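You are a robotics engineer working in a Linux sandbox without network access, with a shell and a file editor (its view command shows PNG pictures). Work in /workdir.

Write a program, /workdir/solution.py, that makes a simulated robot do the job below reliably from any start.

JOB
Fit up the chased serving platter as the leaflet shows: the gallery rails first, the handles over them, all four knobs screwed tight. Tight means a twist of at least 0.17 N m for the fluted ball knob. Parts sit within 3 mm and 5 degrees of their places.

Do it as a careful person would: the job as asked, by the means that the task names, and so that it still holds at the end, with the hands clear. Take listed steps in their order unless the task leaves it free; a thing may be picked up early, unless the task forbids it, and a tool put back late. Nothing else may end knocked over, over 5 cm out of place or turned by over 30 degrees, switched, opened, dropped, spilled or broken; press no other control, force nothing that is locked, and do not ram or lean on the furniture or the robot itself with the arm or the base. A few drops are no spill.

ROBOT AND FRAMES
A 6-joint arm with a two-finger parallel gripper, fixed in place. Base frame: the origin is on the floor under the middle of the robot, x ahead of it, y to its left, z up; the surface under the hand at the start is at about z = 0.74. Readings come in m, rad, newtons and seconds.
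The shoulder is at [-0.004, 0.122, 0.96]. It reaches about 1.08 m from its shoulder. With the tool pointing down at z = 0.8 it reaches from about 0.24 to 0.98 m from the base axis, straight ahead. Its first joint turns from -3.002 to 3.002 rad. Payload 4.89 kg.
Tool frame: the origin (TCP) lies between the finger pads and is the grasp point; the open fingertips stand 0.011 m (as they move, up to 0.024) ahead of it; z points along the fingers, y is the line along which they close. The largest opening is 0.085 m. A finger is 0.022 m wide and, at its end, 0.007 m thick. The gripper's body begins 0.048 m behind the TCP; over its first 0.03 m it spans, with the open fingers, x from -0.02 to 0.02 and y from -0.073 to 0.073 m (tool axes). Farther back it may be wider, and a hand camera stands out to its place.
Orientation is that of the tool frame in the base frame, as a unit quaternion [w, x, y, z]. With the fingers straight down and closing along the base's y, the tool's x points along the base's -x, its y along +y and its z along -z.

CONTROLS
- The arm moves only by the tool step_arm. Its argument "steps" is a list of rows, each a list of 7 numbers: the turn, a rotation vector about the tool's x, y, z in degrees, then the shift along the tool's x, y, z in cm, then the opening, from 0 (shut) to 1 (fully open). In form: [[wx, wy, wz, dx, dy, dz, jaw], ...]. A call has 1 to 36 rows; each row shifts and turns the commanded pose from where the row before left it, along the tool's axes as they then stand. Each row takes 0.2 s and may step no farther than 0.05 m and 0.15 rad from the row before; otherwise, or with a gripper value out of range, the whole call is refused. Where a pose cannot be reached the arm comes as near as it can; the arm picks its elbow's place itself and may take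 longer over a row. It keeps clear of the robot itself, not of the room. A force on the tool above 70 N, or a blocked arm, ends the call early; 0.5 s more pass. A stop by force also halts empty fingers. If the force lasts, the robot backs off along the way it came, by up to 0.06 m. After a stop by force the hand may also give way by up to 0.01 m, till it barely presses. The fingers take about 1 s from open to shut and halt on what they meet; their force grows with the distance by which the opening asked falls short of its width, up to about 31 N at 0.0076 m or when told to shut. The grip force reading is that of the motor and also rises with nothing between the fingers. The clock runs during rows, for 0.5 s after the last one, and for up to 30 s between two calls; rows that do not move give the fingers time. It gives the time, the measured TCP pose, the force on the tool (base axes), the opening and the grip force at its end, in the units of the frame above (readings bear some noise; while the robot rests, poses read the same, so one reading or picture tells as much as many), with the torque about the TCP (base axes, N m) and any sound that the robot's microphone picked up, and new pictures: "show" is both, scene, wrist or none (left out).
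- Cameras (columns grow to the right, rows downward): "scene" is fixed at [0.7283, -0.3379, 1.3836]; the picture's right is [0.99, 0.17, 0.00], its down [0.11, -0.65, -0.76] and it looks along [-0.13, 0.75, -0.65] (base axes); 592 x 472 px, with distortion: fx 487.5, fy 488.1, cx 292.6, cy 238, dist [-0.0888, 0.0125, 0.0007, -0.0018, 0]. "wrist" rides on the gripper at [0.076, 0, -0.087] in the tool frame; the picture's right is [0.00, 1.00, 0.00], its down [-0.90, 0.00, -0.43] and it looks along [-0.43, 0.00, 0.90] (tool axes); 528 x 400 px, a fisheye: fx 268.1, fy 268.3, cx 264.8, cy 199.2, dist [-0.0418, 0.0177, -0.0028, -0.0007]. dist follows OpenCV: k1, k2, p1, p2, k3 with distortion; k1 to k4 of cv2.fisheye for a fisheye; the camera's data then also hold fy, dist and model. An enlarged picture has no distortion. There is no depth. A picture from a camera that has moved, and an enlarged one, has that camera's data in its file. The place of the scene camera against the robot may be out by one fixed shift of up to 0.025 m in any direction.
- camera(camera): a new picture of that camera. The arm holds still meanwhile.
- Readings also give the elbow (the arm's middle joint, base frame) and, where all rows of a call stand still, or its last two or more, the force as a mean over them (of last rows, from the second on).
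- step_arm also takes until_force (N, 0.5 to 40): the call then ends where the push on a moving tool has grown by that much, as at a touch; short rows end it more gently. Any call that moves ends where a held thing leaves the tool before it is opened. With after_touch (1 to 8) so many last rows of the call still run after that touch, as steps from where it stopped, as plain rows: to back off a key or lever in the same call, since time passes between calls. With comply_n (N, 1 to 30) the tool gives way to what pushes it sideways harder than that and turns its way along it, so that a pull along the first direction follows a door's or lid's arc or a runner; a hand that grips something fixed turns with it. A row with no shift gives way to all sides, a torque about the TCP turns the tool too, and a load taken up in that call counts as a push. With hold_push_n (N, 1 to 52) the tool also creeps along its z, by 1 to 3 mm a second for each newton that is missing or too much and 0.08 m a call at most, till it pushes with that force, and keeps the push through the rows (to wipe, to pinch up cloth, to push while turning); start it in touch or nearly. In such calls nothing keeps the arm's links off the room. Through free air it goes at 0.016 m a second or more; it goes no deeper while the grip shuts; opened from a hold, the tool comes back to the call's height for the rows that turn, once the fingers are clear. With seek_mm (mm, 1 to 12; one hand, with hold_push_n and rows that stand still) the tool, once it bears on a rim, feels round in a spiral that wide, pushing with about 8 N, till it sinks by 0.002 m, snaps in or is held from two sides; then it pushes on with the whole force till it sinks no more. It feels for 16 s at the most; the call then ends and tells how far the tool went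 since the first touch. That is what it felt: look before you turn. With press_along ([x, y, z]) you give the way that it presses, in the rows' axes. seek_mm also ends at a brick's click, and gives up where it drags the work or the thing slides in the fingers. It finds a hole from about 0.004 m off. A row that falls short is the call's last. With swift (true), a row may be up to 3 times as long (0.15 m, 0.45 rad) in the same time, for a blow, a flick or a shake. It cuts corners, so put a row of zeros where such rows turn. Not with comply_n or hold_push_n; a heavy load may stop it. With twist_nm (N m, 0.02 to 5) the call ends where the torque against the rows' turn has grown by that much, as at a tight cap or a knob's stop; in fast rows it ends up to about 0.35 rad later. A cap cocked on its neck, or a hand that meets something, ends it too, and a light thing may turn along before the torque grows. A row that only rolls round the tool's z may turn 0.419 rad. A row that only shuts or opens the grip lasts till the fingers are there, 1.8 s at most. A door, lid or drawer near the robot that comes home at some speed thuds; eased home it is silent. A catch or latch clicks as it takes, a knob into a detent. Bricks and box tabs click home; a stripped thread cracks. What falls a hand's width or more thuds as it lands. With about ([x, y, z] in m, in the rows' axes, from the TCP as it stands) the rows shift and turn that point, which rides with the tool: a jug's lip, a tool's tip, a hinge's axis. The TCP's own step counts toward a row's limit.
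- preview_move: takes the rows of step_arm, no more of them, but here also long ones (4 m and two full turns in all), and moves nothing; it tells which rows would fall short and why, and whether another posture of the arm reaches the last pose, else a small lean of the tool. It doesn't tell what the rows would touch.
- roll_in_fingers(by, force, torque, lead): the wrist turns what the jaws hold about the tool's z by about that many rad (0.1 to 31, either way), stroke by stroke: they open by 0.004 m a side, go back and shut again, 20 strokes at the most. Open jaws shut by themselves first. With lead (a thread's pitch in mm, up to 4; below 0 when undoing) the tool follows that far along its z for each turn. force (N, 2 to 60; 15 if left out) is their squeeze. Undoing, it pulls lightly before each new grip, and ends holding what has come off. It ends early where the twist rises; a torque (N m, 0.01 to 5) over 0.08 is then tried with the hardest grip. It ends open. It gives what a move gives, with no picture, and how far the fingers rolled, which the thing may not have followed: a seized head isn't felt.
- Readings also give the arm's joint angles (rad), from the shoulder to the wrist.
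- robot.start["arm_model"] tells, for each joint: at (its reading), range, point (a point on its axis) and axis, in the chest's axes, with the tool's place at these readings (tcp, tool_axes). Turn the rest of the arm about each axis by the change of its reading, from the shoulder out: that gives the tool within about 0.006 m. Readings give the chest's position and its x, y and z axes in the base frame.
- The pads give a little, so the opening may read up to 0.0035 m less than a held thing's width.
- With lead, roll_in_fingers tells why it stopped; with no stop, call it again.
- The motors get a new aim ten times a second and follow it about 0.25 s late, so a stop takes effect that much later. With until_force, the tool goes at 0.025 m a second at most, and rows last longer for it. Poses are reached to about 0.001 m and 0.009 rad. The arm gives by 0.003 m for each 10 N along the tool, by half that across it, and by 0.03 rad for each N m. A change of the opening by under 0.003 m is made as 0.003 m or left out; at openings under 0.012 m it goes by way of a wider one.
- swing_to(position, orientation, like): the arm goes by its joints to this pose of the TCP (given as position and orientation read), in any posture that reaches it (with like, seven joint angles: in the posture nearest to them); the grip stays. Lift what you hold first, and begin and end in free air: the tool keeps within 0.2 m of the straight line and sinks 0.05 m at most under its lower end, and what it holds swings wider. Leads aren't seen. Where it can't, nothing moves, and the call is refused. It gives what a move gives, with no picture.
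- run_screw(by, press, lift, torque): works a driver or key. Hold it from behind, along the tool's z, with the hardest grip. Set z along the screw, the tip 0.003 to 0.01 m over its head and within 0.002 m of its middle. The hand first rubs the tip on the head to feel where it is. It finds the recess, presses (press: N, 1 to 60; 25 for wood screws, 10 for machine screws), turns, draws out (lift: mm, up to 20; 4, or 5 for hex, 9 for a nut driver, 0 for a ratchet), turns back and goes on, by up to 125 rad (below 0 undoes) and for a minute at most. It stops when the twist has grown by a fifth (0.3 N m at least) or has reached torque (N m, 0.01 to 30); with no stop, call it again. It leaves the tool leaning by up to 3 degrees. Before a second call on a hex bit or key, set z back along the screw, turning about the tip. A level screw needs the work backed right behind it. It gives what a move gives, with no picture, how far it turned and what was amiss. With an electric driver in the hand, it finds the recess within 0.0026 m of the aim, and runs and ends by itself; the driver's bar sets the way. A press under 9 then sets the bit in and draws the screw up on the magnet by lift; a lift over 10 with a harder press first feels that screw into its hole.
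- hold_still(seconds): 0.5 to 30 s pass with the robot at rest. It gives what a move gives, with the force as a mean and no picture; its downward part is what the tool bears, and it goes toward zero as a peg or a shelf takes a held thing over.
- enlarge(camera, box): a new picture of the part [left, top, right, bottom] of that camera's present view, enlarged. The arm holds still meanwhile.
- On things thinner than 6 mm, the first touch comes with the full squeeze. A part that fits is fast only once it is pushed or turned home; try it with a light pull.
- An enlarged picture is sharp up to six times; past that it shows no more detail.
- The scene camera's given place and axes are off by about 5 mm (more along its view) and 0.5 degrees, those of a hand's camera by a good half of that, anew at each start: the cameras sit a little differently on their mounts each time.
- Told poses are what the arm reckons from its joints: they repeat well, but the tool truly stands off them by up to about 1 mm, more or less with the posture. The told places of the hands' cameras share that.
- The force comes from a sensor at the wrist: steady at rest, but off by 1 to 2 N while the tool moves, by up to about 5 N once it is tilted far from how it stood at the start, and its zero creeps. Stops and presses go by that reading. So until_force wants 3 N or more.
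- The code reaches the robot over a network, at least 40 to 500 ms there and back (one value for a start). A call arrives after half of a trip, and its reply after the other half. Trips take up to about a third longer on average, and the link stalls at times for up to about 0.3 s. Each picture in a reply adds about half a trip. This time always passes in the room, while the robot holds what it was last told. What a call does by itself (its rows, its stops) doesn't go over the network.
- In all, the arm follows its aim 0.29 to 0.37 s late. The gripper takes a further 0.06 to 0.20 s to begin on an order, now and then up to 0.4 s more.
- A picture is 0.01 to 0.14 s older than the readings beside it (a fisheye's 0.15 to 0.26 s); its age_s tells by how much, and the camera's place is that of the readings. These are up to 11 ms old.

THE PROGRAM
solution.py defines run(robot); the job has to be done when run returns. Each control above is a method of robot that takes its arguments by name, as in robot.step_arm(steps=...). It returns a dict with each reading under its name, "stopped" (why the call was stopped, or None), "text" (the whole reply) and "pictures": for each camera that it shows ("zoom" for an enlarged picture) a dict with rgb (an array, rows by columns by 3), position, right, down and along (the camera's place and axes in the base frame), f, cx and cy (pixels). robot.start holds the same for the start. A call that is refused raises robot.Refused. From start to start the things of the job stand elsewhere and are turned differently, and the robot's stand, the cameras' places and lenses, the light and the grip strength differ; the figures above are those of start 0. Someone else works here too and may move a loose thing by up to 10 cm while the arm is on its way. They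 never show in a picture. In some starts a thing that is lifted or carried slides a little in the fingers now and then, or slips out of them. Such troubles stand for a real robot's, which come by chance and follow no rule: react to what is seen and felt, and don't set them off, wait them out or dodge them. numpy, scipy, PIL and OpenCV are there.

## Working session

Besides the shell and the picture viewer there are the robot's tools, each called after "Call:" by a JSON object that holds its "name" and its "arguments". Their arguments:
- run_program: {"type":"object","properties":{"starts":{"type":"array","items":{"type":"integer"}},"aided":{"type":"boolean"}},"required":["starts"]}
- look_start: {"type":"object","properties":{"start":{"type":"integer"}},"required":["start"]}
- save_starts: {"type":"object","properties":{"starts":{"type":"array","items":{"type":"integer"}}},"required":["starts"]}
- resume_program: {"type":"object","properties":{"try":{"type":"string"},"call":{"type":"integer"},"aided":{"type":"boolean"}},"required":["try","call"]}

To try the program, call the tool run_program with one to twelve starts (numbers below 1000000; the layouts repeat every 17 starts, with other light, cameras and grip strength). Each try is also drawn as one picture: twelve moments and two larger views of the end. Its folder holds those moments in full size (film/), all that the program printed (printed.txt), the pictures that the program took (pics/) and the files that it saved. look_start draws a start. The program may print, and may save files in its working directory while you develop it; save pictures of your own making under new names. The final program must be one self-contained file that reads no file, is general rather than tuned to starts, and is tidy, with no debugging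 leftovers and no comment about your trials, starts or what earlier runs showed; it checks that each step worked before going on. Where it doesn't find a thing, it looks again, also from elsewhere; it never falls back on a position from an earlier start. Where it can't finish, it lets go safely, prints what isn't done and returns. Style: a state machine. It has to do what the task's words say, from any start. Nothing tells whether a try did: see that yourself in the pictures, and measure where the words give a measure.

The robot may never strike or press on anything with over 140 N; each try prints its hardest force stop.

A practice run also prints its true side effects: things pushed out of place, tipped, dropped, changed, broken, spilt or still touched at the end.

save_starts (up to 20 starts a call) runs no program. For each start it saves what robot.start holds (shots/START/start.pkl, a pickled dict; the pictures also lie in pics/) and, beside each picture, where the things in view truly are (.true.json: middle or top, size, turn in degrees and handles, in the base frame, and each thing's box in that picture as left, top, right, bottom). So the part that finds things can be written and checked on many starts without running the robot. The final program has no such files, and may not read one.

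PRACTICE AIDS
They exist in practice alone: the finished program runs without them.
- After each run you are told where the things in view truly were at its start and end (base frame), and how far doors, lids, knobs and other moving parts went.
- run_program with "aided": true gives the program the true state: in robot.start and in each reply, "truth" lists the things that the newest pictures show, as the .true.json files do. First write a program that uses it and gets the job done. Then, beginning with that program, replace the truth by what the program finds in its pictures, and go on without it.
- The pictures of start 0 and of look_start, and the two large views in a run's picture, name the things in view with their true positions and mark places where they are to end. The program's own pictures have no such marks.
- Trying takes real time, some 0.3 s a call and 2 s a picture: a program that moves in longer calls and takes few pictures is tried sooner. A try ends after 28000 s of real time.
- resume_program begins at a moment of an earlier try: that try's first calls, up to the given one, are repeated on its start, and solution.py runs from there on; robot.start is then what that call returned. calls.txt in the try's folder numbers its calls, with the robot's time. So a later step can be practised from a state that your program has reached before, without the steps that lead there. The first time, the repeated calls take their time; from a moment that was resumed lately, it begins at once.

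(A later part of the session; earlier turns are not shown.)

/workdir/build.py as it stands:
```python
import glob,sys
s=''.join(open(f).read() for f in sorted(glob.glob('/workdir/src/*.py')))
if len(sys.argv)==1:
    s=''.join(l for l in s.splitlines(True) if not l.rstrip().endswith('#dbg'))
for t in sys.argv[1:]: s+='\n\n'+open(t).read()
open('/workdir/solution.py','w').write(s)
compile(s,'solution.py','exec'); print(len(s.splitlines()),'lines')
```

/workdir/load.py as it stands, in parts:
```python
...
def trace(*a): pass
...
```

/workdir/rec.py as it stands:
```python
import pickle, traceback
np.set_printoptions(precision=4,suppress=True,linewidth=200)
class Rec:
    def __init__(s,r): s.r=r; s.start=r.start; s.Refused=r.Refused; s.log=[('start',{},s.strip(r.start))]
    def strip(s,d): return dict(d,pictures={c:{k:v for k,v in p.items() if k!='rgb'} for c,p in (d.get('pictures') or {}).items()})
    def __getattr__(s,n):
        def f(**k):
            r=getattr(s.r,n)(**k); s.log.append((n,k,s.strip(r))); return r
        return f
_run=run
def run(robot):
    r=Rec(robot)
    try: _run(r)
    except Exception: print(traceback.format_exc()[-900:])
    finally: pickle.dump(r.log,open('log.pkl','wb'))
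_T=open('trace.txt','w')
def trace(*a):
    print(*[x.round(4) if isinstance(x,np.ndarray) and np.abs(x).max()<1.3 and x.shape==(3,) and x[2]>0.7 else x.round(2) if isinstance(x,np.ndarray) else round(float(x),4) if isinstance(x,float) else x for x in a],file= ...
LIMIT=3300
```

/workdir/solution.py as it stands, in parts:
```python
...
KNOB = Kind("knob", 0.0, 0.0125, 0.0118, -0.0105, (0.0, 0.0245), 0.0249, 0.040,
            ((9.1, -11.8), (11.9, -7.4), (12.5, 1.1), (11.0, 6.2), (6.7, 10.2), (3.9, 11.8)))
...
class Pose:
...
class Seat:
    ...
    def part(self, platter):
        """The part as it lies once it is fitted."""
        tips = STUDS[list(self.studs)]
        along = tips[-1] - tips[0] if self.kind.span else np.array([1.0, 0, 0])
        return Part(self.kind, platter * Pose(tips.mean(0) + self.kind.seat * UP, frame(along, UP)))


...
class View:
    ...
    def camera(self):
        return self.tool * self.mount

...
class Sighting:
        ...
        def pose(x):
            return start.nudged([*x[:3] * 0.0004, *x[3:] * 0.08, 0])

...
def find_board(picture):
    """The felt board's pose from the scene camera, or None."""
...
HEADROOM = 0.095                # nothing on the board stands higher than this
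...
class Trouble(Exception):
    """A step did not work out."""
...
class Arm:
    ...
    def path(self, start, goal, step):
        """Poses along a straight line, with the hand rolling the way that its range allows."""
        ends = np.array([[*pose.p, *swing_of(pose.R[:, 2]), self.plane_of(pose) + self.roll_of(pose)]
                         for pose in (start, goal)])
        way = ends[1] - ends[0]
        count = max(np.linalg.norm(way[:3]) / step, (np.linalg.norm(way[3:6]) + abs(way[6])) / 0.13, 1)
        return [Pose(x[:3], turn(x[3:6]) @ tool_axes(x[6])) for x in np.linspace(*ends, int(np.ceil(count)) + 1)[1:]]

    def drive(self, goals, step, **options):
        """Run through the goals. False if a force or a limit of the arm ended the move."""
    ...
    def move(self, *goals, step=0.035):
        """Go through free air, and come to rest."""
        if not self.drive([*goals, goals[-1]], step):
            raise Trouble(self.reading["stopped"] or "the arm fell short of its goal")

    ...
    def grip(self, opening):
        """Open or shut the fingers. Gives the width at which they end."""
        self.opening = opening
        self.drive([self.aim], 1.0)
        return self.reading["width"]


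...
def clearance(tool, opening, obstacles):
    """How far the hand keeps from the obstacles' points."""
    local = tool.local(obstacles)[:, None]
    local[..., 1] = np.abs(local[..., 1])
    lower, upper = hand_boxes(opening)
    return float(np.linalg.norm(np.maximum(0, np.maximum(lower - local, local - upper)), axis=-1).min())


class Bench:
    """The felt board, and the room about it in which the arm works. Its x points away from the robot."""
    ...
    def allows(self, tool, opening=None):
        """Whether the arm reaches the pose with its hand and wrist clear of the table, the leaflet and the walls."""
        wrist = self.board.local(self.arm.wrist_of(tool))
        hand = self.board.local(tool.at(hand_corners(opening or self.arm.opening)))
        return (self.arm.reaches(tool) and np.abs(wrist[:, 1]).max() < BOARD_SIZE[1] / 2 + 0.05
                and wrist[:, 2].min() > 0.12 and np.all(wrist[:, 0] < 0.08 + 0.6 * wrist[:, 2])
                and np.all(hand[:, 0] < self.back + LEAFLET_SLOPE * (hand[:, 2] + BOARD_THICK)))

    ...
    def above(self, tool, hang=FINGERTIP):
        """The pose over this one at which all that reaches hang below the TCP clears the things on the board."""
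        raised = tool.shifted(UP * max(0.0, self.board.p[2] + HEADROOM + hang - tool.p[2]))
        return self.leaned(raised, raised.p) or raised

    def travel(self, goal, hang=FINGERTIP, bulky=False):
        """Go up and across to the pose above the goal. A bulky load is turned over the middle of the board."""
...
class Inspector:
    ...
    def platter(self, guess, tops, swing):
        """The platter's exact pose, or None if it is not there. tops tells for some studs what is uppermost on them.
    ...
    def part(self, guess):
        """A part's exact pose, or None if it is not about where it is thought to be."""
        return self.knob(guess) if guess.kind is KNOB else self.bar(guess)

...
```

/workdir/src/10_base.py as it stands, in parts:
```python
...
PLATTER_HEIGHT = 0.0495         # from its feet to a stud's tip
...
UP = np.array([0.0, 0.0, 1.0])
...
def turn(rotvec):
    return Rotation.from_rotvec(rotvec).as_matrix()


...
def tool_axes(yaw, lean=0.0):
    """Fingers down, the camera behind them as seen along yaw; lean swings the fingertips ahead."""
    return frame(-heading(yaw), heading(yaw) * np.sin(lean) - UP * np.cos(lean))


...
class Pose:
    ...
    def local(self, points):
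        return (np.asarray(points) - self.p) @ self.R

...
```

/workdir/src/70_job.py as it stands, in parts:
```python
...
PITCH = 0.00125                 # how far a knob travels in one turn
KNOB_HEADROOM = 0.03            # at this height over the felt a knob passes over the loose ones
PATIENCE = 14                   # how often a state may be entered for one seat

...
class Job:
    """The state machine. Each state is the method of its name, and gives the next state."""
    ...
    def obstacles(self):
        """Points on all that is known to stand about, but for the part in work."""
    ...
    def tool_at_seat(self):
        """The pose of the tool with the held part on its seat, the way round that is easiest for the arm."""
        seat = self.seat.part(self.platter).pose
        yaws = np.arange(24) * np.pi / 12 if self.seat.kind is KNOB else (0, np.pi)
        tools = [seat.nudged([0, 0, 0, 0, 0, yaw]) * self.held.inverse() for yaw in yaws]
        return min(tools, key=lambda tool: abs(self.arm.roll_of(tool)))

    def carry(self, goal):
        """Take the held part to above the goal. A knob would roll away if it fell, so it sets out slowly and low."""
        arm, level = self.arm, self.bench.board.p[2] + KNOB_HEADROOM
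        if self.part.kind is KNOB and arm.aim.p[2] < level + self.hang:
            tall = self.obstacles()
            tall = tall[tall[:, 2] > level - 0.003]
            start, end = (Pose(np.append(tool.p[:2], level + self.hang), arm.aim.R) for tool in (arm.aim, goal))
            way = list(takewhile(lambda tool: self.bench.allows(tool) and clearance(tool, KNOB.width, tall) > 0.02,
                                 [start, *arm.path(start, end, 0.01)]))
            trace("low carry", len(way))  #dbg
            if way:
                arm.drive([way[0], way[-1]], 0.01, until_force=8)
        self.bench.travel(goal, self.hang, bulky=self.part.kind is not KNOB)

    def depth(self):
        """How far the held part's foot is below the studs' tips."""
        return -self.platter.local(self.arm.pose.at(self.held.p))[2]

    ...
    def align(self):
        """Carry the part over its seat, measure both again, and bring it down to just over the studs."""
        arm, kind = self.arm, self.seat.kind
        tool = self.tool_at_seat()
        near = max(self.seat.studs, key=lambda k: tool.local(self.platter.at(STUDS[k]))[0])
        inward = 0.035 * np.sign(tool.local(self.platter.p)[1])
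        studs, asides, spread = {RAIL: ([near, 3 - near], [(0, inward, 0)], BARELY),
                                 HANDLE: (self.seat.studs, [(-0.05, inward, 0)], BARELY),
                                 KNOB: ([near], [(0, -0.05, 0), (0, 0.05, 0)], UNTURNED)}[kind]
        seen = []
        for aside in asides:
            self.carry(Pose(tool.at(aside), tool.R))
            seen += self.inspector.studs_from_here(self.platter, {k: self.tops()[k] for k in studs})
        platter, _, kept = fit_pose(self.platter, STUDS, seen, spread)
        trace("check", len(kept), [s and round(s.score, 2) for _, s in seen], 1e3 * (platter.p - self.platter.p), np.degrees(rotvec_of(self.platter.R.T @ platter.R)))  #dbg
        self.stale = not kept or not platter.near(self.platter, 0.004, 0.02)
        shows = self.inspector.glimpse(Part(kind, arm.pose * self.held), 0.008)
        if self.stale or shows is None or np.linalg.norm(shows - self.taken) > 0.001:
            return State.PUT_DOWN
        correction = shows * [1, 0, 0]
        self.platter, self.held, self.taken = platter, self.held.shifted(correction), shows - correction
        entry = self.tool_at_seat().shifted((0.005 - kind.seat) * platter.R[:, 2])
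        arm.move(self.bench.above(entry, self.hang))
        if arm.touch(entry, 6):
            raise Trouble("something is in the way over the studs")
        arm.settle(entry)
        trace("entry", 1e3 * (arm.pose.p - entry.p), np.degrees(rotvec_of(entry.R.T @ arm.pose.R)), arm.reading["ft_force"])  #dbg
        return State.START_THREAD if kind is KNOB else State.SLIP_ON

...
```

```bash
cd /workdir; cat src/50_inspect.py; sed -n 1,200p src/60_plan.py
```

```text
# ---------------------------------------------------------------- finding and measuring

ANYHOW = (0.03, 0.03, 0.02, 0.1, 0.1, 0.3)      # how far a pose may be off: shifts, then turns
BARELY = (0.002, 0.002, 0.0002, 0.001, 0.001, 0.004)
UNTURNED = (0.01, 0.01, 0.01, 1e-4, 1e-4, 1e-4)
ENDWISE = (0.03, 0.03, 0.02, 1e-4, 0.2, 0.3)    # two eyes do not tell how a bar is rolled


def fit_standing_bar(guess, views, reach):
    """A bar by its eyes, or None. A rail that shows its countersinks is upside down."""
    kind = guess.kind
    seen = [(k, find_eye(view, guess.features[k], UP, kind.rim, reach)) for k, view in views if k < 2]
    pose, _, kept = fit_pose(guess.pose, guess.model, seen, ENDWISE)
    trace(kind.name, len(kept), [s and (round(s.score, 2), round(s.sunk, 2)) for _, s in seen], pose.p, 1e3 * (pose.p - guess.pose.p))  #dbg
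    if len(kept) < 3:
        return None
    if kind is RAIL and np.mean([sighting.sunk for _, sighting in kept]) > 0.075:
        pose = pose.nudged([0, 0, kind.top, np.pi, 0, 0])
    return Part(kind, pose)


def fit_lying_bar(guess, views):
    """A rail by the outlines of its ends, or a handle by its arch. None if they do not show."""
    pose, model = guess.pose, np.vstack([guess.model, CROWN])
    for reach in (0.028, 0.004):
        if guess.kind is RAIL:
            seen = [(k, find_outline(view, RAIL.profile, pose.at(model[k]), pose.R[:, 2], reach)) for k, view in views]
        else:
            seen = [(k, find_crown(view, pose, reach)) for k, view in views if k == 2]
        pose, _, kept = fit_pose(pose, model, seen, ENDWISE if guess.kind is RAIL else UNTURNED)
    trace("lying", guess.kind.name, len(kept), [s and round(s.score, 2) for _, s in seen], pose.p, pose.R[:, 2], 1e3 * (pose.p - guess.pose.p))  #dbg
    plain = len(kept) >= max(2, len(seen) - 1) and np.mean([sighting.score for _, sighting in kept]) > 0.41
    return Part(guess.kind, pose) if plain else None


class Inspector:
    """Takes the hand camera to where it can see, and makes poses of what it sees."""

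    def __init__(self, robot, arm, bench):
        self.arm, self.bench, self.camera = arm, bench, Camera(robot, arm)
        self.surveys = 0
        self.stud_views = []    # (stud, view) from the newest measurement of the platter

    def survey(self):
        """Look the whole work place over, each time from other places. Gives the platter's and the parts' rough poses."""
        rows, columns = (((-0.11, 0.13), np.linspace(-0.39, 0.39, 4)),
                         ((-0.13, 0.06, 0.24), np.linspace(-0.48, 0.48, 5)))[self.surveys % 2]
        views = []
        for k, row in enumerate(rows):
            for column in columns[::(-1) ** k]:
                target = self.bench.board.at([row, column, 0])
                if self.bench.stand(target, self.bench.yaw, 0.33, 0.04):
                    views.append(self.camera.look(target, 0.17))
        self.surveys += 1
        board = self.bench.board = refine_board(views, self.bench.board)
        plane = board.shifted(0.01 * UP)
        found = spot_parts(views, plane) + spot_lying_bars(views, plane)
        return spot_platter(views, board), [(score, part) for score, middle, part in found if board.local(middle)[0] < 0.3]

    def platter(self, guess, tops, swing):
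        """The platter's exact pose, or None if it is not there. tops tells for some studs what is uppermost on them.

        The first time, more views are taken, and they also tell how the camera sits on the hand.
        """
        first = self.camera.mount is CAMERA
        model = STUDS + np.outer([tops.get(k) is KNOB for k in range(4)], UP) * (KNOB.seat + KNOB.top)
        yaw = self.arm.plane_of(Pose(guess.p, tool_axes(0)))
        self.stud_views = []
        for roll, orbit in [(swing, 0.3), (swing, -0.3)] + first * [(2.1, 0), (0, 0), (-2.1, 0)]:
            if self.bench.stand(guess.p, yaw + roll, 0.3, 0.055, orbit=orbit):
                self.stud_views += [(k, self.camera.look(guess.at(model[k]), 0.034)) for k in range(4)]
        views = [(k, view) for k, view in self.stud_views if k in tops]
        pose = guess
        for reach in (0.016, 0.003):
            points, axis = pose.at(model), pose.R[:, 2]
            seen = [(k, find_outline(view, KNOB.profile, points[k], axis, reach) if tops[k] is KNOB
                     else find_stud(view, points[k], axis, reach, tops[k])) for k, view in views]
            pose, mount, kept = fit_pose(pose, model, seen, ANYHOW, CAMERA if first else None, stray=0.0005)
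            for _, view in self.stud_views:
                view.mount = mount or view.mount
        trace("platter", len(kept), len(views), pose.p, np.degrees(pose.R[:2, 2]), np.degrees(bearing(pose.R[:, 0])), mount and 1e3 * (mount.p - CAMERA.p))  #dbg
        if len(kept) < max(5, 0.6 * len(views)) or len({k for k, _ in kept}) < 3:
            return None
        self.camera.mount = mount or self.camera.mount
        return pose

    def on_seat(self, seat, platter):
        """How far each eye of a part, or a knob, is off its seat, in the platter's axes. None if no part shows there."""
        part, axis = seat.part(platter), platter.R[:, 2]
        seen = [(n, find_outline(view, KNOB.profile, point + 0.003 * axis, axis, 0.007) if seat.kind is KNOB
                 else find_rim(view, point, axis, seat.kind.rim, 0.005))
                for n, point in enumerate(part.features) for k, view in self.stud_views if k == seat.studs[n]]
        pose, _, kept = fit_pose(part.pose, part.model, seen, ENDWISE)
        offsets = (pose.at(part.model) - part.features) @ platter.R
        trace("on seat", len(kept), [s and round(s.score, 2) for _, s in seen], np.round(1e3 * offsets, 1).tolist())  #dbg
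        return offsets if len(kept) >= 2 * len(seat.studs) else None

    def studs_from_here(self, platter, tops):
        """Sightings of the studs named in tops, from where the hand is."""
        tips = platter.at(STUDS)
        return [(k, find_stud(self.camera.look(tips[k], 0.022), tips[k], platter.R[:, 2], 0.0045, under))
                for k, under in tops.items()]

    def part(self, guess):
        """A part's exact pose, or None if it is not about where it is thought to be."""
        return self.knob(guess) if guess.kind is KNOB else self.bar(guess)

    def bar(self, guess):
        """A rail or a handle. One that was last known to lean may have stood up, or fallen on that side."""
        kind, standing, lying = guess.kind, guess.turned(UP), guess.fallen()
        leans, middle = guess.tilt > 0.15, standing.features.mean(0)
        marks = [*standing.features] + [lying.pose.at(CROWN)] * (leans and kind is HANDLE)
        yaw = self.bench.easy_yaw(bearing(guess.pose.R[:, 0]), middle)
        views = [(k, self.camera.look(mark, 0.03 if k < 2 else 0.055)) for side in (0.05, -0.05)
                 if self.bench.stand(middle, yaw, 0.12 + 0.6 * kind.span, kind.span / 2 - 0.03, side)
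                 for k, mark in enumerate(marks)]
        return (fit_standing_bar(standing, views, 0.016) or fit_standing_bar(standing, views, 0.03)
                or (fit_lying_bar(lying, views) if leans else None))

    def knob(self, guess):
        middle = guess.features[0]
        yaw = self.arm.plane_of(Pose(middle, tool_axes(0)))
        views = [self.camera.look(middle, 0.032) for back, side in ((0.07, 0.06), (-0.01, 0), (0.07, -0.06))
                 if self.bench.stand(middle, yaw, 0.2, back, side)]
        if len(views) < 2:
            return None
        middle, axis, score = find_knob(views, middle, 0.016)
        trace("knob", round(score, 2), middle, axis, 1e3 * (middle - guess.features[0]))  #dbg
        if score < 0.3:
            return None
        axis = UP if angle_between(axis, UP) < 0.6 else axis
        return Part(KNOB, Pose(middle - KNOB.top * axis, frame(ASKEW, axis)))

    def glimpse(self, part, reach):
        """How far a knob, or the eye of a bar nearest the camera, shows from where it should be, in the tool's axes.

        One view does not tell its distance, so it is taken to lie as far along the tool as it should. None if not seen.
        """
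        if part.kind is not KNOB and part.tilt > np.pi / 2:
            part = part.turned(-part.pose.R[:, 2])
        point = max(part.features, key=lambda feature: self.arm.pose.local(feature)[0])
        view, axis = self.camera.look(point, part.kind.rim + reach), part.pose.R[:, 2]
        if part.kind is KNOB:
            sighting = find_outline(view, KNOB.profile, point, axis, reach)
        else:
            sighting = find_eye(view, point, axis, part.kind.rim, reach)
        trace("glimpse", sighting and (round(sighting.score, 2), (1e3 * (view.tool.local(view.onto(sighting.point, point, view.tool.R[:, 2])) - self.arm.pose.local(point))).round(2).tolist()[:2], round(1e3 * (view.tool.local(sighting.point) - self.arm.pose.local(point))[2], 1)), self.arm.reading["width"])  #dbg
        return sighting and view.tool.local(view.onto(sighting.point, point, view.tool.R[:, 2])) - self.arm.pose.local(point)


# ---------------------------------------------------------------- planning grips and resting places

LAST_RESORT = 0.012             # the cost of a grip that is only good for getting a part out of a tight place


@dataclass
class Grip:
    tool: Pose
    opening: float
    square: bool                # whether the part then lies in the fingers as it has to for fitting


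def drawn_back(tool):
    """The pose from which the fingers go in to a part, and to which they come out."""
    return tool.nudged([0, 0, -0.045, 0, 0, 0])


def knob_grips(knob):
    """Poses of the tool that take a knob, each with its cost. One that lies is best taken with its top toward the camera."""
    if knob.tilt < 0.6:
        grips = [(Pose(knob.pose.p + KNOB.hold[1] * UP, tool_axes(yaw)), 0.0) for yaw in np.arange(24) * np.pi / 12]
    else:
        grips = []
        for skew in np.arange(-10, 11) * 0.3:
            tool = Pose(knob.features[0], tool_axes(bearing(-knob.pose.R[:, 2]) + skew, 0.2)).nudged([0, 0, -0.0135, 0, 0, 0])
            awry = abs(skew) * np.sin(max(knob.tilt, np.pi / 2))
            grips.append((tool, 0.01 * awry if awry < 0.31 else LAST_RESORT + 0.001 * awry))
    return grips + [(tool.nudged([aside, 0, 0, 0, 0, 0]), cost + LAST_RESORT)
                    for tool, cost in grips for aside in (-0.005, 0.005)]


def bar_grips(bar):
    """Poses of the tool that take a rail or a handle, each with its cost. A lying handle is taken ready to be stood up."""
    kind = bar.kind
    if not bar.lying:
        stance = bar.pose if bar.tilt < np.pi / 2 else bar.pose.nudged([0, 0, kind.top, np.pi, 0, 0])
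        holds = [(kind.hold[0], 0.0)] + [(x, LAST_RESORT + 0.02 * abs(x)) for x in (-0.1, -0.06, 0.06, 0.1) if kind is RAIL]
        return [(stance.nudged([0, 0, 0, 0, 0, yaw]) * Pose(np.array([x, 0, kind.hold[1]]), tool_axes(0)), cost)
                for x, cost in holds for yaw in (0, np.pi)]
    if kind is RAIL:
        past, holds = 0.0055, [([x, 0, RAIL.top / 2], 0.0, LAST_RESORT * (x != 0)) for x in (0, -0.05, 0.05)]
    else:
        past, holds = 0.0027, [(CROWN, 0.17, 0.0), (CROWN, -0.3, LAST_RESORT)]
    grips = []
    for (hold, lean, cost), end in product(holds, (1, -1)):
        way = -UP * np.cos(lean) - unit(bar.pose.R[:, 2] * [1, 1, 0]) * np.sin(lean)
        grips.append((Pose(bar.pose.at(hold) + (past - FINGERTIP) * way, frame(end * bar.pose.R[:, 0], way)), cost))
    return grips


def plan_grip(bench, part, obstacles):
    """The grip that takes the part with the most room, the least lean and the least roll."""
    on_felt = part.points()[:, 2].min() > bench.board.p[2] - 0.004
    if not on_felt:
        obstacles = np.vstack([obstacles] + [bench.board.at(line) for inset in (0, 0.02, 0.04)
                                             for line in rectangle(BOARD_SIZE - inset, 0.008)])
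    options, openings = [], (part.kind.opening, part.kind.width + 0.009)
    if part.lying:
        openings = [0.008 + (RAIL.top if part.kind is RAIL else HANDLE.width)]
    for (wanted, cost), opening in product(knob_grips(part) if part.kind is KNOB else bar_grips(part), openings):
        tool = bench.leaned(wanted, wanted.at([0, 0, 0.012]), opening)
        if tool:
            lean, clear = angle_between(tool.R[:, 2], wanted.R[:, 2]), clearance(tool, opening, obstacles)
            room = min(clear, 0.008) + 0.1 * opening if clear > 0.0007 else -3 * LAST_RESORT - 0.1 * opening
            square = lean < 1e-3 and not cost and part.tilt < 0.6 and (on_felt or part.kind is not KNOB)
            options.append((room - cost - 0.02 * lean - 0.0003 * abs(bench.arm.roll_of(tool)), Grip(tool, opening, square)))
    if not options:
        raise Trouble(f"a {part.kind.name} is out of reach")
    return max(options, key=lambda option: option[0])[1]


def plan_roll(bench, rail, obstacles, room):
    """Poses of the tool that pinch a rail by the top of an eye and roll it past its tipping point, or None.

    A rail on its side is rolled toward its foot, one that is upside down either way. It has to stay flat on the felt.
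    The pinch is shallow, since the lower finger would otherwise meet the felt and lift the rail.
    """
    top, half = rail.pose.R[:, 2], RAIL.top / 2
    feet = rail.features - half * (top + UP)
    heights = feet[:, 2] - bench.board.p[2]
    feet -= np.outer(heights, UP)
    along, options = unit(feet[1] - feet[0]), []
    for way in (np.cross(UP, along), np.cross(along, UP)):
        rolled = feet + RAIL.top * way
        inside = (BOARD_SIZE / 2 - np.abs(bench.board.local(np.vstack([feet, rolled]))[:, :2])).min()
        beside = clearance(Pose(rolled.mean(0) + RAIL.hold[1] * UP, frame(along, -UP)), RAIL.width + 0.009, obstacles)
        if way @ top > 0.5 or np.abs(heights).max() > 0.005 or min(inside, beside) < room:
            continue
        for foot, facing in product(feet, (along, -along)):
            pinch = Pose(foot + (RAIL.top - 0.004 + FINGERTIP) * UP, frame(facing, -UP))
            tools = [pinch.swung(angle * np.cross(UP, way), foot + half * way) for angle in np.linspace(0, 1.02, 9)]
            if all(bench.allows(tool, RAIL.top) for tool in [drawn_back(tools[-1]), *tools]):
                clear = min(clearance(tool, RAIL.top, obstacles) for tool in tools)
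                options += [(min(clear, 0.02) - 0.001 * abs(bench.arm.roll_of(pinch)), tools)] * (clear > room)
    return max(options, key=lambda option: option[0])[1] if options else None


def free_spots(bench, points, obstacles):
    """Poses at which a thing with these points lies clear on the felt; the roomiest and nearest come first."""
    spots = np.array(list(product(np.linspace(-0.12, 0.12, 13), np.linspace(-0.36, 0.36, 49), [0])))
    ground = cKDTree(bench.board.local(obstacles)[:, :2])
    far = np.linalg.norm(bench.board.at(spots) - bench.arm.pose.p, axis=1)
    found = []
    for yaw in np.arange(-18, 18) * np.pi / 18:
        spread = (spots[:, None] + points[::3] @ turn(yaw * UP).T)[..., :2]
        rooms = np.minimum(3 * (BOARD_SIZE / 2 - np.abs(spread)).min((1, 2)), ground.query(spread)[0].min(1) - 0.01)
        merits = np.minimum(rooms, 0.05) - 0.02 * far - 0.002 * abs(yaw)
        found += [(merits[k], spots[k], yaw) for k in np.nonzero(rooms > 0.005)[0]]
    return (bench.board * Pose(spot, turn(yaw * UP)) for _, spot, yaw in sorted(found, key=lambda entry: -entry[0]))


def plan_rest(bench, kind, held, obstacles):
    """A pose of the tool that sets the held part down on free felt, as upright as the hand can turn it, or None.

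    A rail is laid flat on whichever side is down. If that is not its foot, there has to be room to roll it over.
    """
    arm, up = bench.arm, held.R[:, 2]
    if kind is RAIL:
        up = min([*held.R.T[1:], *-held.R.T[1:]], key=lambda axis: axis[2])
    way = unit(up * [1, 1, 0] + 1e-9)
    tilt = min(angle_between(up, -UP), 0.35 if way[0] < -0.4 else 1.22 if kind is HANDLE else 1.08)
    level = Pose(np.zeros(3), tool_axes(0) @ turn(tilt * np.cross(-UP, way)).T)
    points = Part(kind, level * held).points()
    level = level.shifted(-np.append(points[:, :2].mean(0), points[:, 2].min()))
    for spot in free_spots(bench, points + level.p, obstacles):
        tool, over = spot * level, Pose(spot.p + 0.2 * UP, tool_axes(bench.yaw))
        part = Part(kind, tool * held)
        if (arm.reaches(over) and arm.reaches(drawn_back(tool)) and bench.allows(tool, kind.opening)
                and clearance(tool, kind.opening, obstacles) > 0.008
                and (not part.needs_rolling or plan_roll(bench, part, obstacles, 0.008))):
            return tool
    return None
```

```bash
cd /workdir; sed -n 1,200p src/10_base.py | grep -n -E "^import|^from|^[A-Z_]+ =|^class|^def|    def " | cut -c1-170; grep -n -A22 "def points" src/*.py | cut -c1-170; grep -n -A32 "^def spot_parts" src/36_coarse.py | cut -c1-170; cat sm2.sh
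```

```text
7:import re
8:from collections import Counter
9:from dataclasses import dataclass
10:from enum import Enum, auto
11:from itertools import product, takewhile
13:import cv2
14:import numpy as np
15:from scipy.ndimage import map_coordinates, maximum_filter
16:from scipy.optimize import least_squares, minimize
17:from scipy.spatial import cKDTree
18:from scipy.spatial.transform import Rotation
22:TABLE_Z = 0.74
23:BOARD_SIZE = np.array([0.30, 0.76])
24:BOARD_THICK = 0.010
25:PLATE_SIZE = np.array([0.28, 0.18])
26:STUDS = np.array([[1, 1, 0], [-1, 1, 0], [-1, -1, 0], [1, -1, 0]]) * [0.122, 0.072, 0]
27:STUD_HEIGHT = 0.0355            # from the plate's top to a stud's tip
28:PLATTER_HEIGHT = 0.0495         # from its feet to a stud's tip
29:STUD_RADIUS = 0.003
30:TIP_RADIUS = 0.002              # the flat end of a stud
31:HOLE_RADIUS = 0.0036            # the hole of an eye, seen from above
32:SINK_RADIUS = 0.0046            # the same hole from below, where it is countersunk
33:FOOT_RINGS = (0.0095, 0.00435)  # the rim of a knob's foot, and the mouth of its hole
35:UP = np.array([0.0, 0.0, 1.0])
36:ASKEW = np.array([0.6, 0.8, 0.01])      # a direction that nothing is likely to lie along
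40:class Kind:
53:RAIL = Kind("rail", 0.244, 0.0087, 0.018, -0.0355, (-0.027, 0.028), 0.0032, 0.026, ((8.7, -18), (8.7, 0)))
54:HANDLE = Kind("handle", 0.144, 0.0107, 0.007, -0.0175, (0.0, 0.050), 0.0125, 0.034, ((10.7, -7), (10.7, 0)))
55:KNOB = Kind("knob", 0.0, 0.0125, 0.0118, -0.0105, (0.0, 0.0245), 0.0249, 0.040,
59:ARCH = np.array([[0.030 * np.cos(a), 0, 0.022 + 0.021 * np.sin(a)] for a in np.linspace(-0.8, np.pi + 0.8, 40)])
60:CROWN = np.array([0, 0, 0.043])
61:CROWN_PROFILE = ((4.5, -15.5), (6.1, -11.5), (6.1, 11.5), (4.5, 15.5))
66:def unit(v):
70:def wrap(angle, period=2 * np.pi):
74:def heading(yaw):
78:def bearing(v):
82:def turn(rotvec):
86:def rotvec_of(matrix):
90:def angle_between(a, b):
94:def frame(x, z):
101:def tool_axes(yaw, lean=0.0):
107:class Pose:
111:    def __mul__(self, other):
114:    def at(self, local):
117:    def local(self, points):
120:    def inverse(self):
123:    def shifted(self, by):
126:    def nudged(self, six):
130:    def swung(self, rotvec, pivot):
133:    def near(self, other, distance, angle):
139:class Part:
144:    def features(self):
150:    def model(self):
154:    def tilt(self):
158:    def lying(self):
163:    def needs_rolling(self):
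166:    def turned(self, up):
171:    def fallen(self):
175:    def points(self):
186:    def covers(self, other):
192:class Seat:
198:    def part(self, platter):
src/10_base.py:175:    def points(self):
src/10_base.py-176-        """Points spread over it, to keep clear of."""
src/10_base.py-177-        kind = self.kind
src/10_base.py-178-        ends = np.array([[-0.5, 0, 0], [0.5, 0, 0]]) * kind.span
src/10_base.py-179-        points = [circle(Pose(end, np.eye(3)), radius, 12, below=-kind.top - height)
src/10_base.py-180-                  for end in ends for radius, height in np.divide(kind.profile, 1000)]
src/10_base.py-181-        points += [stroke(*ends + height * UP, 30) for height in (0.0, kind.top)]
src/10_base.py-182-        if kind is HANDLE:
src/10_base.py-183-            points.append(ARCH)
src/10_base.py-184-        return self.pose.at(np.vstack(points))
src/10_base.py-185-
src/10_base.py-186-    def covers(self, other):
src/10_base.py-187-        """Whether most of the other part lies where this one is, so that both cannot be there."""
src/10_base.py-188-        return np.median(cKDTree(self.points()[:, :2]).query(other.points()[:, :2])[0]) < 0.008
src/10_base.py-189-
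src/10_base.py-190-
src/10_base.py-191-@dataclass
src/10_base.py-192-class Seat:
src/10_base.py-193-    """Where a part belongs, in the platter's axes, and on which studs."""
src/10_base.py-194-    kind: Kind
src/10_base.py-195-    studs: tuple
src/10_base.py-196-    filled: bool = False
src/10_base.py-197-
65:def spot_parts(views, plane):
66-    """Rough poses of all parts that the views seem to show near the plane, as (score, middle, part)."""
67-    places = spot_round_things(views, plane)
68-    mosaic = Mosaic(views, plane, 0.6, 0.0015, VIVID)
69-    bars = pair_eyes(places[RAIL], mosaic, RAIL) + pair_eyes(places[HANDLE], mosaic, HANDLE)
70-    eyes = [eye for _, _, part in bars for eye in part.features]
71-    return bars + [(score, point, Part(KNOB, Pose(point - KNOB.top * UP, np.eye(3)))) for score, point in places[KNOB]
72-                   if score > 0.62 or all(np.linalg.norm(point - eye) > 0.014 for eye in eyes)]
73-
74-
75-def side_view(kind):
76-    """The lines that a bar shows when it lies on its side, as (x, z, 0) in its own axes."""
77-    if kind is RAIL:
78-        holes = [circle(Pose(np.array([0.0135 * k, 0, 0]), np.eye(3)), 0.0033 if k % 2 else 0.004, 12) for k in range(-7, 8)]
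79-        return [line + [0, RAIL.top / 2, 0] for line in holes + rectangle(np.array([0.261, RAIL.top]), 0.005)]
80-    arch = ARCH[:, [0, 2, 1]]
81-    return ([arch + side * np.cross(unit(np.gradient(arch, axis=0)), UP) for side in (-0.0035, 0.0035)]
82-            + [stroke(np.array([-0.06, z, 0]), np.array([0.06, z, 0]), 15) for z in (0.0, 0.004)])
83-
84-
85-def spot_lying_bars(views, plane):
86-    """Rough poses, as (score, middle, part), of rails and handles that seem to lie on their sides."""
87-    mosaic, found = Mosaic(views, plane, 0.66, 0.0015, VIVID, sharp=30), []
88-    for kind, yaws, allowance in ((RAIL, np.arange(0, 180, 1.5), 0.17), (HANDLE, np.arange(0, 360, 4), -0.05)):
89-        found += thin_out([(score + allowance, pose.p, Part(kind, pose.nudged([0, 0, 0, -np.pi / 2, 0, 0])))
90-                           for score, pose in mosaic.search(side_view(kind), np.radians(yaws), count=3)], 0.07)[:2]
91-    return [entry for entry in found if entry[0] > 0.42]
92-
93-
94-def spot_platter(views, board):
95-    """The rough pose of the platter (the middle of its studs' tips), or None."""
96-    mosaic = Mosaic(views, board.shifted((PLATTER_HEIGHT - STUD_HEIGHT - 0.003) * UP), 0.6, 0.003, GOLD)
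97-    score, pose = mosaic.search(rectangle(PLATE_SIZE, 0.012, 0.015), np.radians(np.arange(0, 180, 2)), bright=True)[0]
#!/bin/bash
./sm.sh $1 ${2:-100} | grep -v -E "^(rail|handle) [04] |^rest|^grip.*True|^rolled None|^low" | head -${3:-40}
```

```bash
cd /workdir; cmp solution.py tmp/solution_024.py && echo "final in place"; diff -r src tmp/src_024 && echo "src unchanged"
python3 - <<'E'
import re
p='src/60_plan.py'; s=open(p).read()
if 'plan_low_way' not in s:
    s=s.replace('''LAST_RESORT = 0.012             # the cost of a grip that is only good for getting a part out of a tight place
''','''LAST_RESORT = 0.012             # the cost of a grip that is only good for getting a part out of a tight place
KNOB_HEADROOM = 0.03            # at this height over the felt a knob passes over the loose ones
''').replace("planning grips and resting places","planning grips, ways and resting places")
    s=s.replace('''def free_spots(''','''def plan_low_way(bench, goal, hang, obstacles):
    """Poses of the tool that take a held knob to over the goal, each as low as the things about it allow."""
    def clear(tool):
        return bench.allows(tool) and all(clearance(tool, width, obstacles) > 0.015 for width in (0.0, KNOB.width))

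    levels = bench.board.p[2] + hang + np.arange(KNOB_HEADROOM, HEADROOM, 0.004)
    return [next(filter(clear, (Pose(np.append(tool.p[:2], level), tool.R) for level in levels)), bench.above(tool, hang))
            for tool in [bench.arm.aim, *bench.arm.path(bench.arm.aim, goal, 0.005)]]


def free_spots(''')
    open(p,'w').write(s)
p='src/70_job.py'; s=open(p).read()
if 'plan_low_way' not in s:
    s=s.replace('''KNOB_HEADROOM = 0.03            # at this height over the felt a knob passes over the loose ones
''','')
    a=s.index('    def carry(self, goal):'); b=s.index('    def depth(self):')
    s=s[:a]+'''    def carry(self, goal, bulky=False):
        """Take the held part to over the goal. A knob would bounce away if it fell far, so it goes slowly and low."""
        if self.part.kind is KNOB and not self.stale:
            way = plan_low_way(self.bench, goal, self.hang, self.obstacles())
            arrived = self.arm.drive([*way, way[-1]], 0.005, until_force=8)
            trace("low carry", len(way), arrived, [round(1e3 * (tool.p[2] - self.hang - self.bench.board.p[2])) for tool in way[::4] + way[-1:]], self.arm.reading["stopped"])  #dbg
            if arrived:
                return
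        self.bench.travel(goal, self.hang, bulky)

'''+s[b:]
    open(p,'w').write(s)
E
grep -n "carry(\|takewhile" src/*.py
```

```text
final in place
src unchanged
src/10_base.py:11:from itertools import product, takewhile
src/70_job.py:104:    def carry(self, goal, bulky=False):
src/70_job.py:312:        self.carry(Pose(tool.p, turn(-swing_of(tool.R[:, 2])) @ tool.R))
src/70_job.py:329:            self.carry(Pose(tool.at(aside), tool.R))
```

```bash
cd /workdir; python3 - <<'E'
p='src/10_base.py'; s=open(p).read()
s=s.replace("from itertools import product, takewhile","from itertools import product"); open(p,'w').write(s)
p='src/70_job.py'; s=open(p).read()
s=s.replace("def carry(self, goal, bulky=False):","def carry(self, goal, nearby=False):")
s=s.replace("        self.bench.travel(goal, self.hang, bulky)\n","        self.bench.travel(goal, self.hang, bulky=self.part.kind is not KNOB and not nearby)\n")
s=s.replace("""@ tool.R))
        self.bench.travel(tool, self.hang)
""","""@ tool.R))
        self.carry(tool, nearby=True)
""")
s=s.replace("        arm.move(self.bench.above(entry, self.hang))\n","        self.carry(entry, nearby=True)\n")
open(p,'w').write(s)
E
diff -r tmp/src_024 src
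cat > tmp/tail_drop.py <<'E'
_carry = Job.carry
_st = {"n": 0}
def carry(self, goal, nearby=False):
    rng = _st.setdefault("rng", np.random.default_rng(int(abs(self.robot.start["pictures"]["scene"]["rgb"].sum()))))
    if self.part.kind is KNOB and not self.stale and _st["n"] < 3 and rng.random() < 0.3:
        _st["n"] += 1
        way = plan_low_way(self.bench, goal, self.hang, self.obstacles())
        k = int(rng.integers(len(way)))
        self.arm.drive(way[:k + 1], 0.005, until_force=8)
        at = self.arm.pose.at(self.held.p)
        self.arm.grip(0.034); self.arm.grip(0.0)
        self.robot.hold_still(seconds=2)
        t = self.robot.camera(camera="scene").get("truth") or []
        t = t.get("things", t) if isinstance(t, dict) else t
        trace("DROP at", (1e3 * self.bench.board.local(at)).round().tolist(), "platter", (1e3 * self.platter.local(at)).round().tolist(), "knobs", [(1e3 * self.bench.board.local(np.array(x["centre"]))).round().astype(int).tolist() for x in t if "knob" in x.get("name", "")])
        raise Trouble("dropped on purpose")
    return _carry(self, goal, nearby)
Job.carry = carry
E
python3 build.py rec.py tmp/tail_drop.py
python3 - <<'E'
# offline check of the planner
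import numpy as np, pickle, glob, time
ns={}
exec(open('/workdir/solution.py').read().replace("_T=open('trace.txt','w')","import sys; _T=sys.stdout"),ns)
globals().update(ns)
st=pickle.load(open(sorted(glob.glob('/workdir/shots/*/start.pkl'))[0],'rb'))
class R:
    start=st; Refused=KeyError
j=Job(R); board=find_board(st['pictures']['scene']); j.bench=Bench(j.arm,board)
j.platter=board*Pose(np.array([0.0,0.0,PLATTER_HEIGHT]),turn(0.3*UP))
for s in j.seats[:5]: s.filled=True
j.seat=j.seats[6]; j.held=Pose(np.array([0,0,KNOB.hold[1]]),tool_axes(0))
j.arm.aim=Pose(board.at([0.05,0.3,0.044]),tool_axes(j.bench.yaw+1))
t=time.time(); way=plan_low_way(j.bench,j.tool_at_seat(),j.hang,j.obstacles()); print(time.time()-t,len(way),[round(1e3*(w.p[2]-j.hang-board.p[2])) for w in way])
E
```

```text
diff -r tmp/src_024/10_base.py src/10_base.py
11c11
< from itertools import product, takewhile
---
> from itertools import product
diff -r tmp/src_024/60_plan.py src/60_plan.py
3c3
< # ---------------------------------------------------------------- planning grips and resting places
---
> # ---------------------------------------------------------------- planning grips, ways and resting places
5a6
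> KNOB_HEADROOM = 0.03            # at this height over the felt a knob passes over the loose ones
97a99,108
> 
> 
> def plan_low_way(bench, goal, hang, obstacles):
>     """Poses of the tool that take a held knob to over the goal, each as low as the things about it allow."""
>     def clear(tool):
>         return bench.allows(tool) and all(clearance(tool, width, obstacles) > 0.015 for width in (0.0, KNOB.width))
> 
>     levels = bench.board.p[2] + hang + np.arange(KNOB_HEADROOM, HEADROOM, 0.004)
>     return [next(filter(clear, (Pose(np.append(tool.p[:2], level), tool.R) for level in levels)), bench.above(tool, hang))
>             for tool in [bench.arm.aim, *bench.arm.path(bench.arm.aim, goal, 0.005)]]
diff -r tmp/src_024/70_job.py src/70_job.py
8d7
< KNOB_HEADROOM = 0.03            # at this height over the felt a knob passes over the loose ones
105,117c104,112
<     def carry(self, goal):
<         """Take the held part to above the goal. A knob would roll away if it fell, so it sets out slowly and low."""
<         arm, level = self.arm, self.bench.board.p[2] + KNOB_HEADROOM
<         if self.part.kind is KNOB and arm.aim.p[2] < level + self.hang:
<             tall = self.obstacles()
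<             tall = tall[tall[:, 2] > level - 0.003]
<             start, end = (Pose(np.append(tool.p[:2], level + self.hang), arm.aim.R) for tool in (arm.aim, goal))
<             way = list(takewhile(lambda tool: self.bench.allows(tool) and clearance(tool, KNOB.width, tall) > 0.02,
<                                  [start, *arm.path(start, end, 0.01)]))
<             trace("low carry", len(way))  #dbg
<             if way:
<                 arm.drive([way[0], way[-1]], 0.01, until_force=8)
<         self.bench.travel(goal, self.hang, bulky=self.part.kind is not KNOB)
---
>     def carry(self, goal, nearby=False):
>         """Take the held part to over the goal. A knob would bounce away if it fell far, so it goes slowly and low."""
>         if self.part.kind is KNOB and not self.stale:
>             way = plan_low_way(self.bench, goal, self.hang, self.obstacles())
>             arrived = self.arm.drive([*way, way[-1]], 0.005, until_force=8)
>             trace("low carry", len(way), arrived, [round(1e3 * (tool.p[2] - self.hang - self.bench.board.p[2])) for tool in way[::4] + way[-1:]], self.arm.reading["stopped"])  #dbg
>             if arrived:
>                 return
>         self.bench.travel(goal, self.hang, bulky=self.part.kind is not KNOB and not nearby)
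318c313
<         self.bench.travel(tool, self.hang)
---
>         self.carry(tool, nearby=True)
345c340
<         arm.move(self.bench.above(entry, self.hang))
---
>         self.carry(entry, nearby=True)
1683 lines
0.3352510929107666 88 [30, 30, 30, 30, 30, 30, 30, 30, 30, 30, 30, 30, 30, 30, 30, 30, 30, 30, 30, 30, 30, 30, 30, 30, 30, 30, 30, 30, 30, 30, 30, 30, 30, 30, 30, 30, 30, 30, 30, 30, 30, 30, 42, 46, 50, 50, 50, 50, 50, 50, 50, 50, 50, 50, 50, 50, 50, 46, 46, 46, 38, 30, 30, 30, 30, 30, 30, 38, 38, 38, 38, 38, 46, 50, 54, 70, 74, 74, 70, 70, 66, 62, 66, 66, 66, 66, 66, 66]
```

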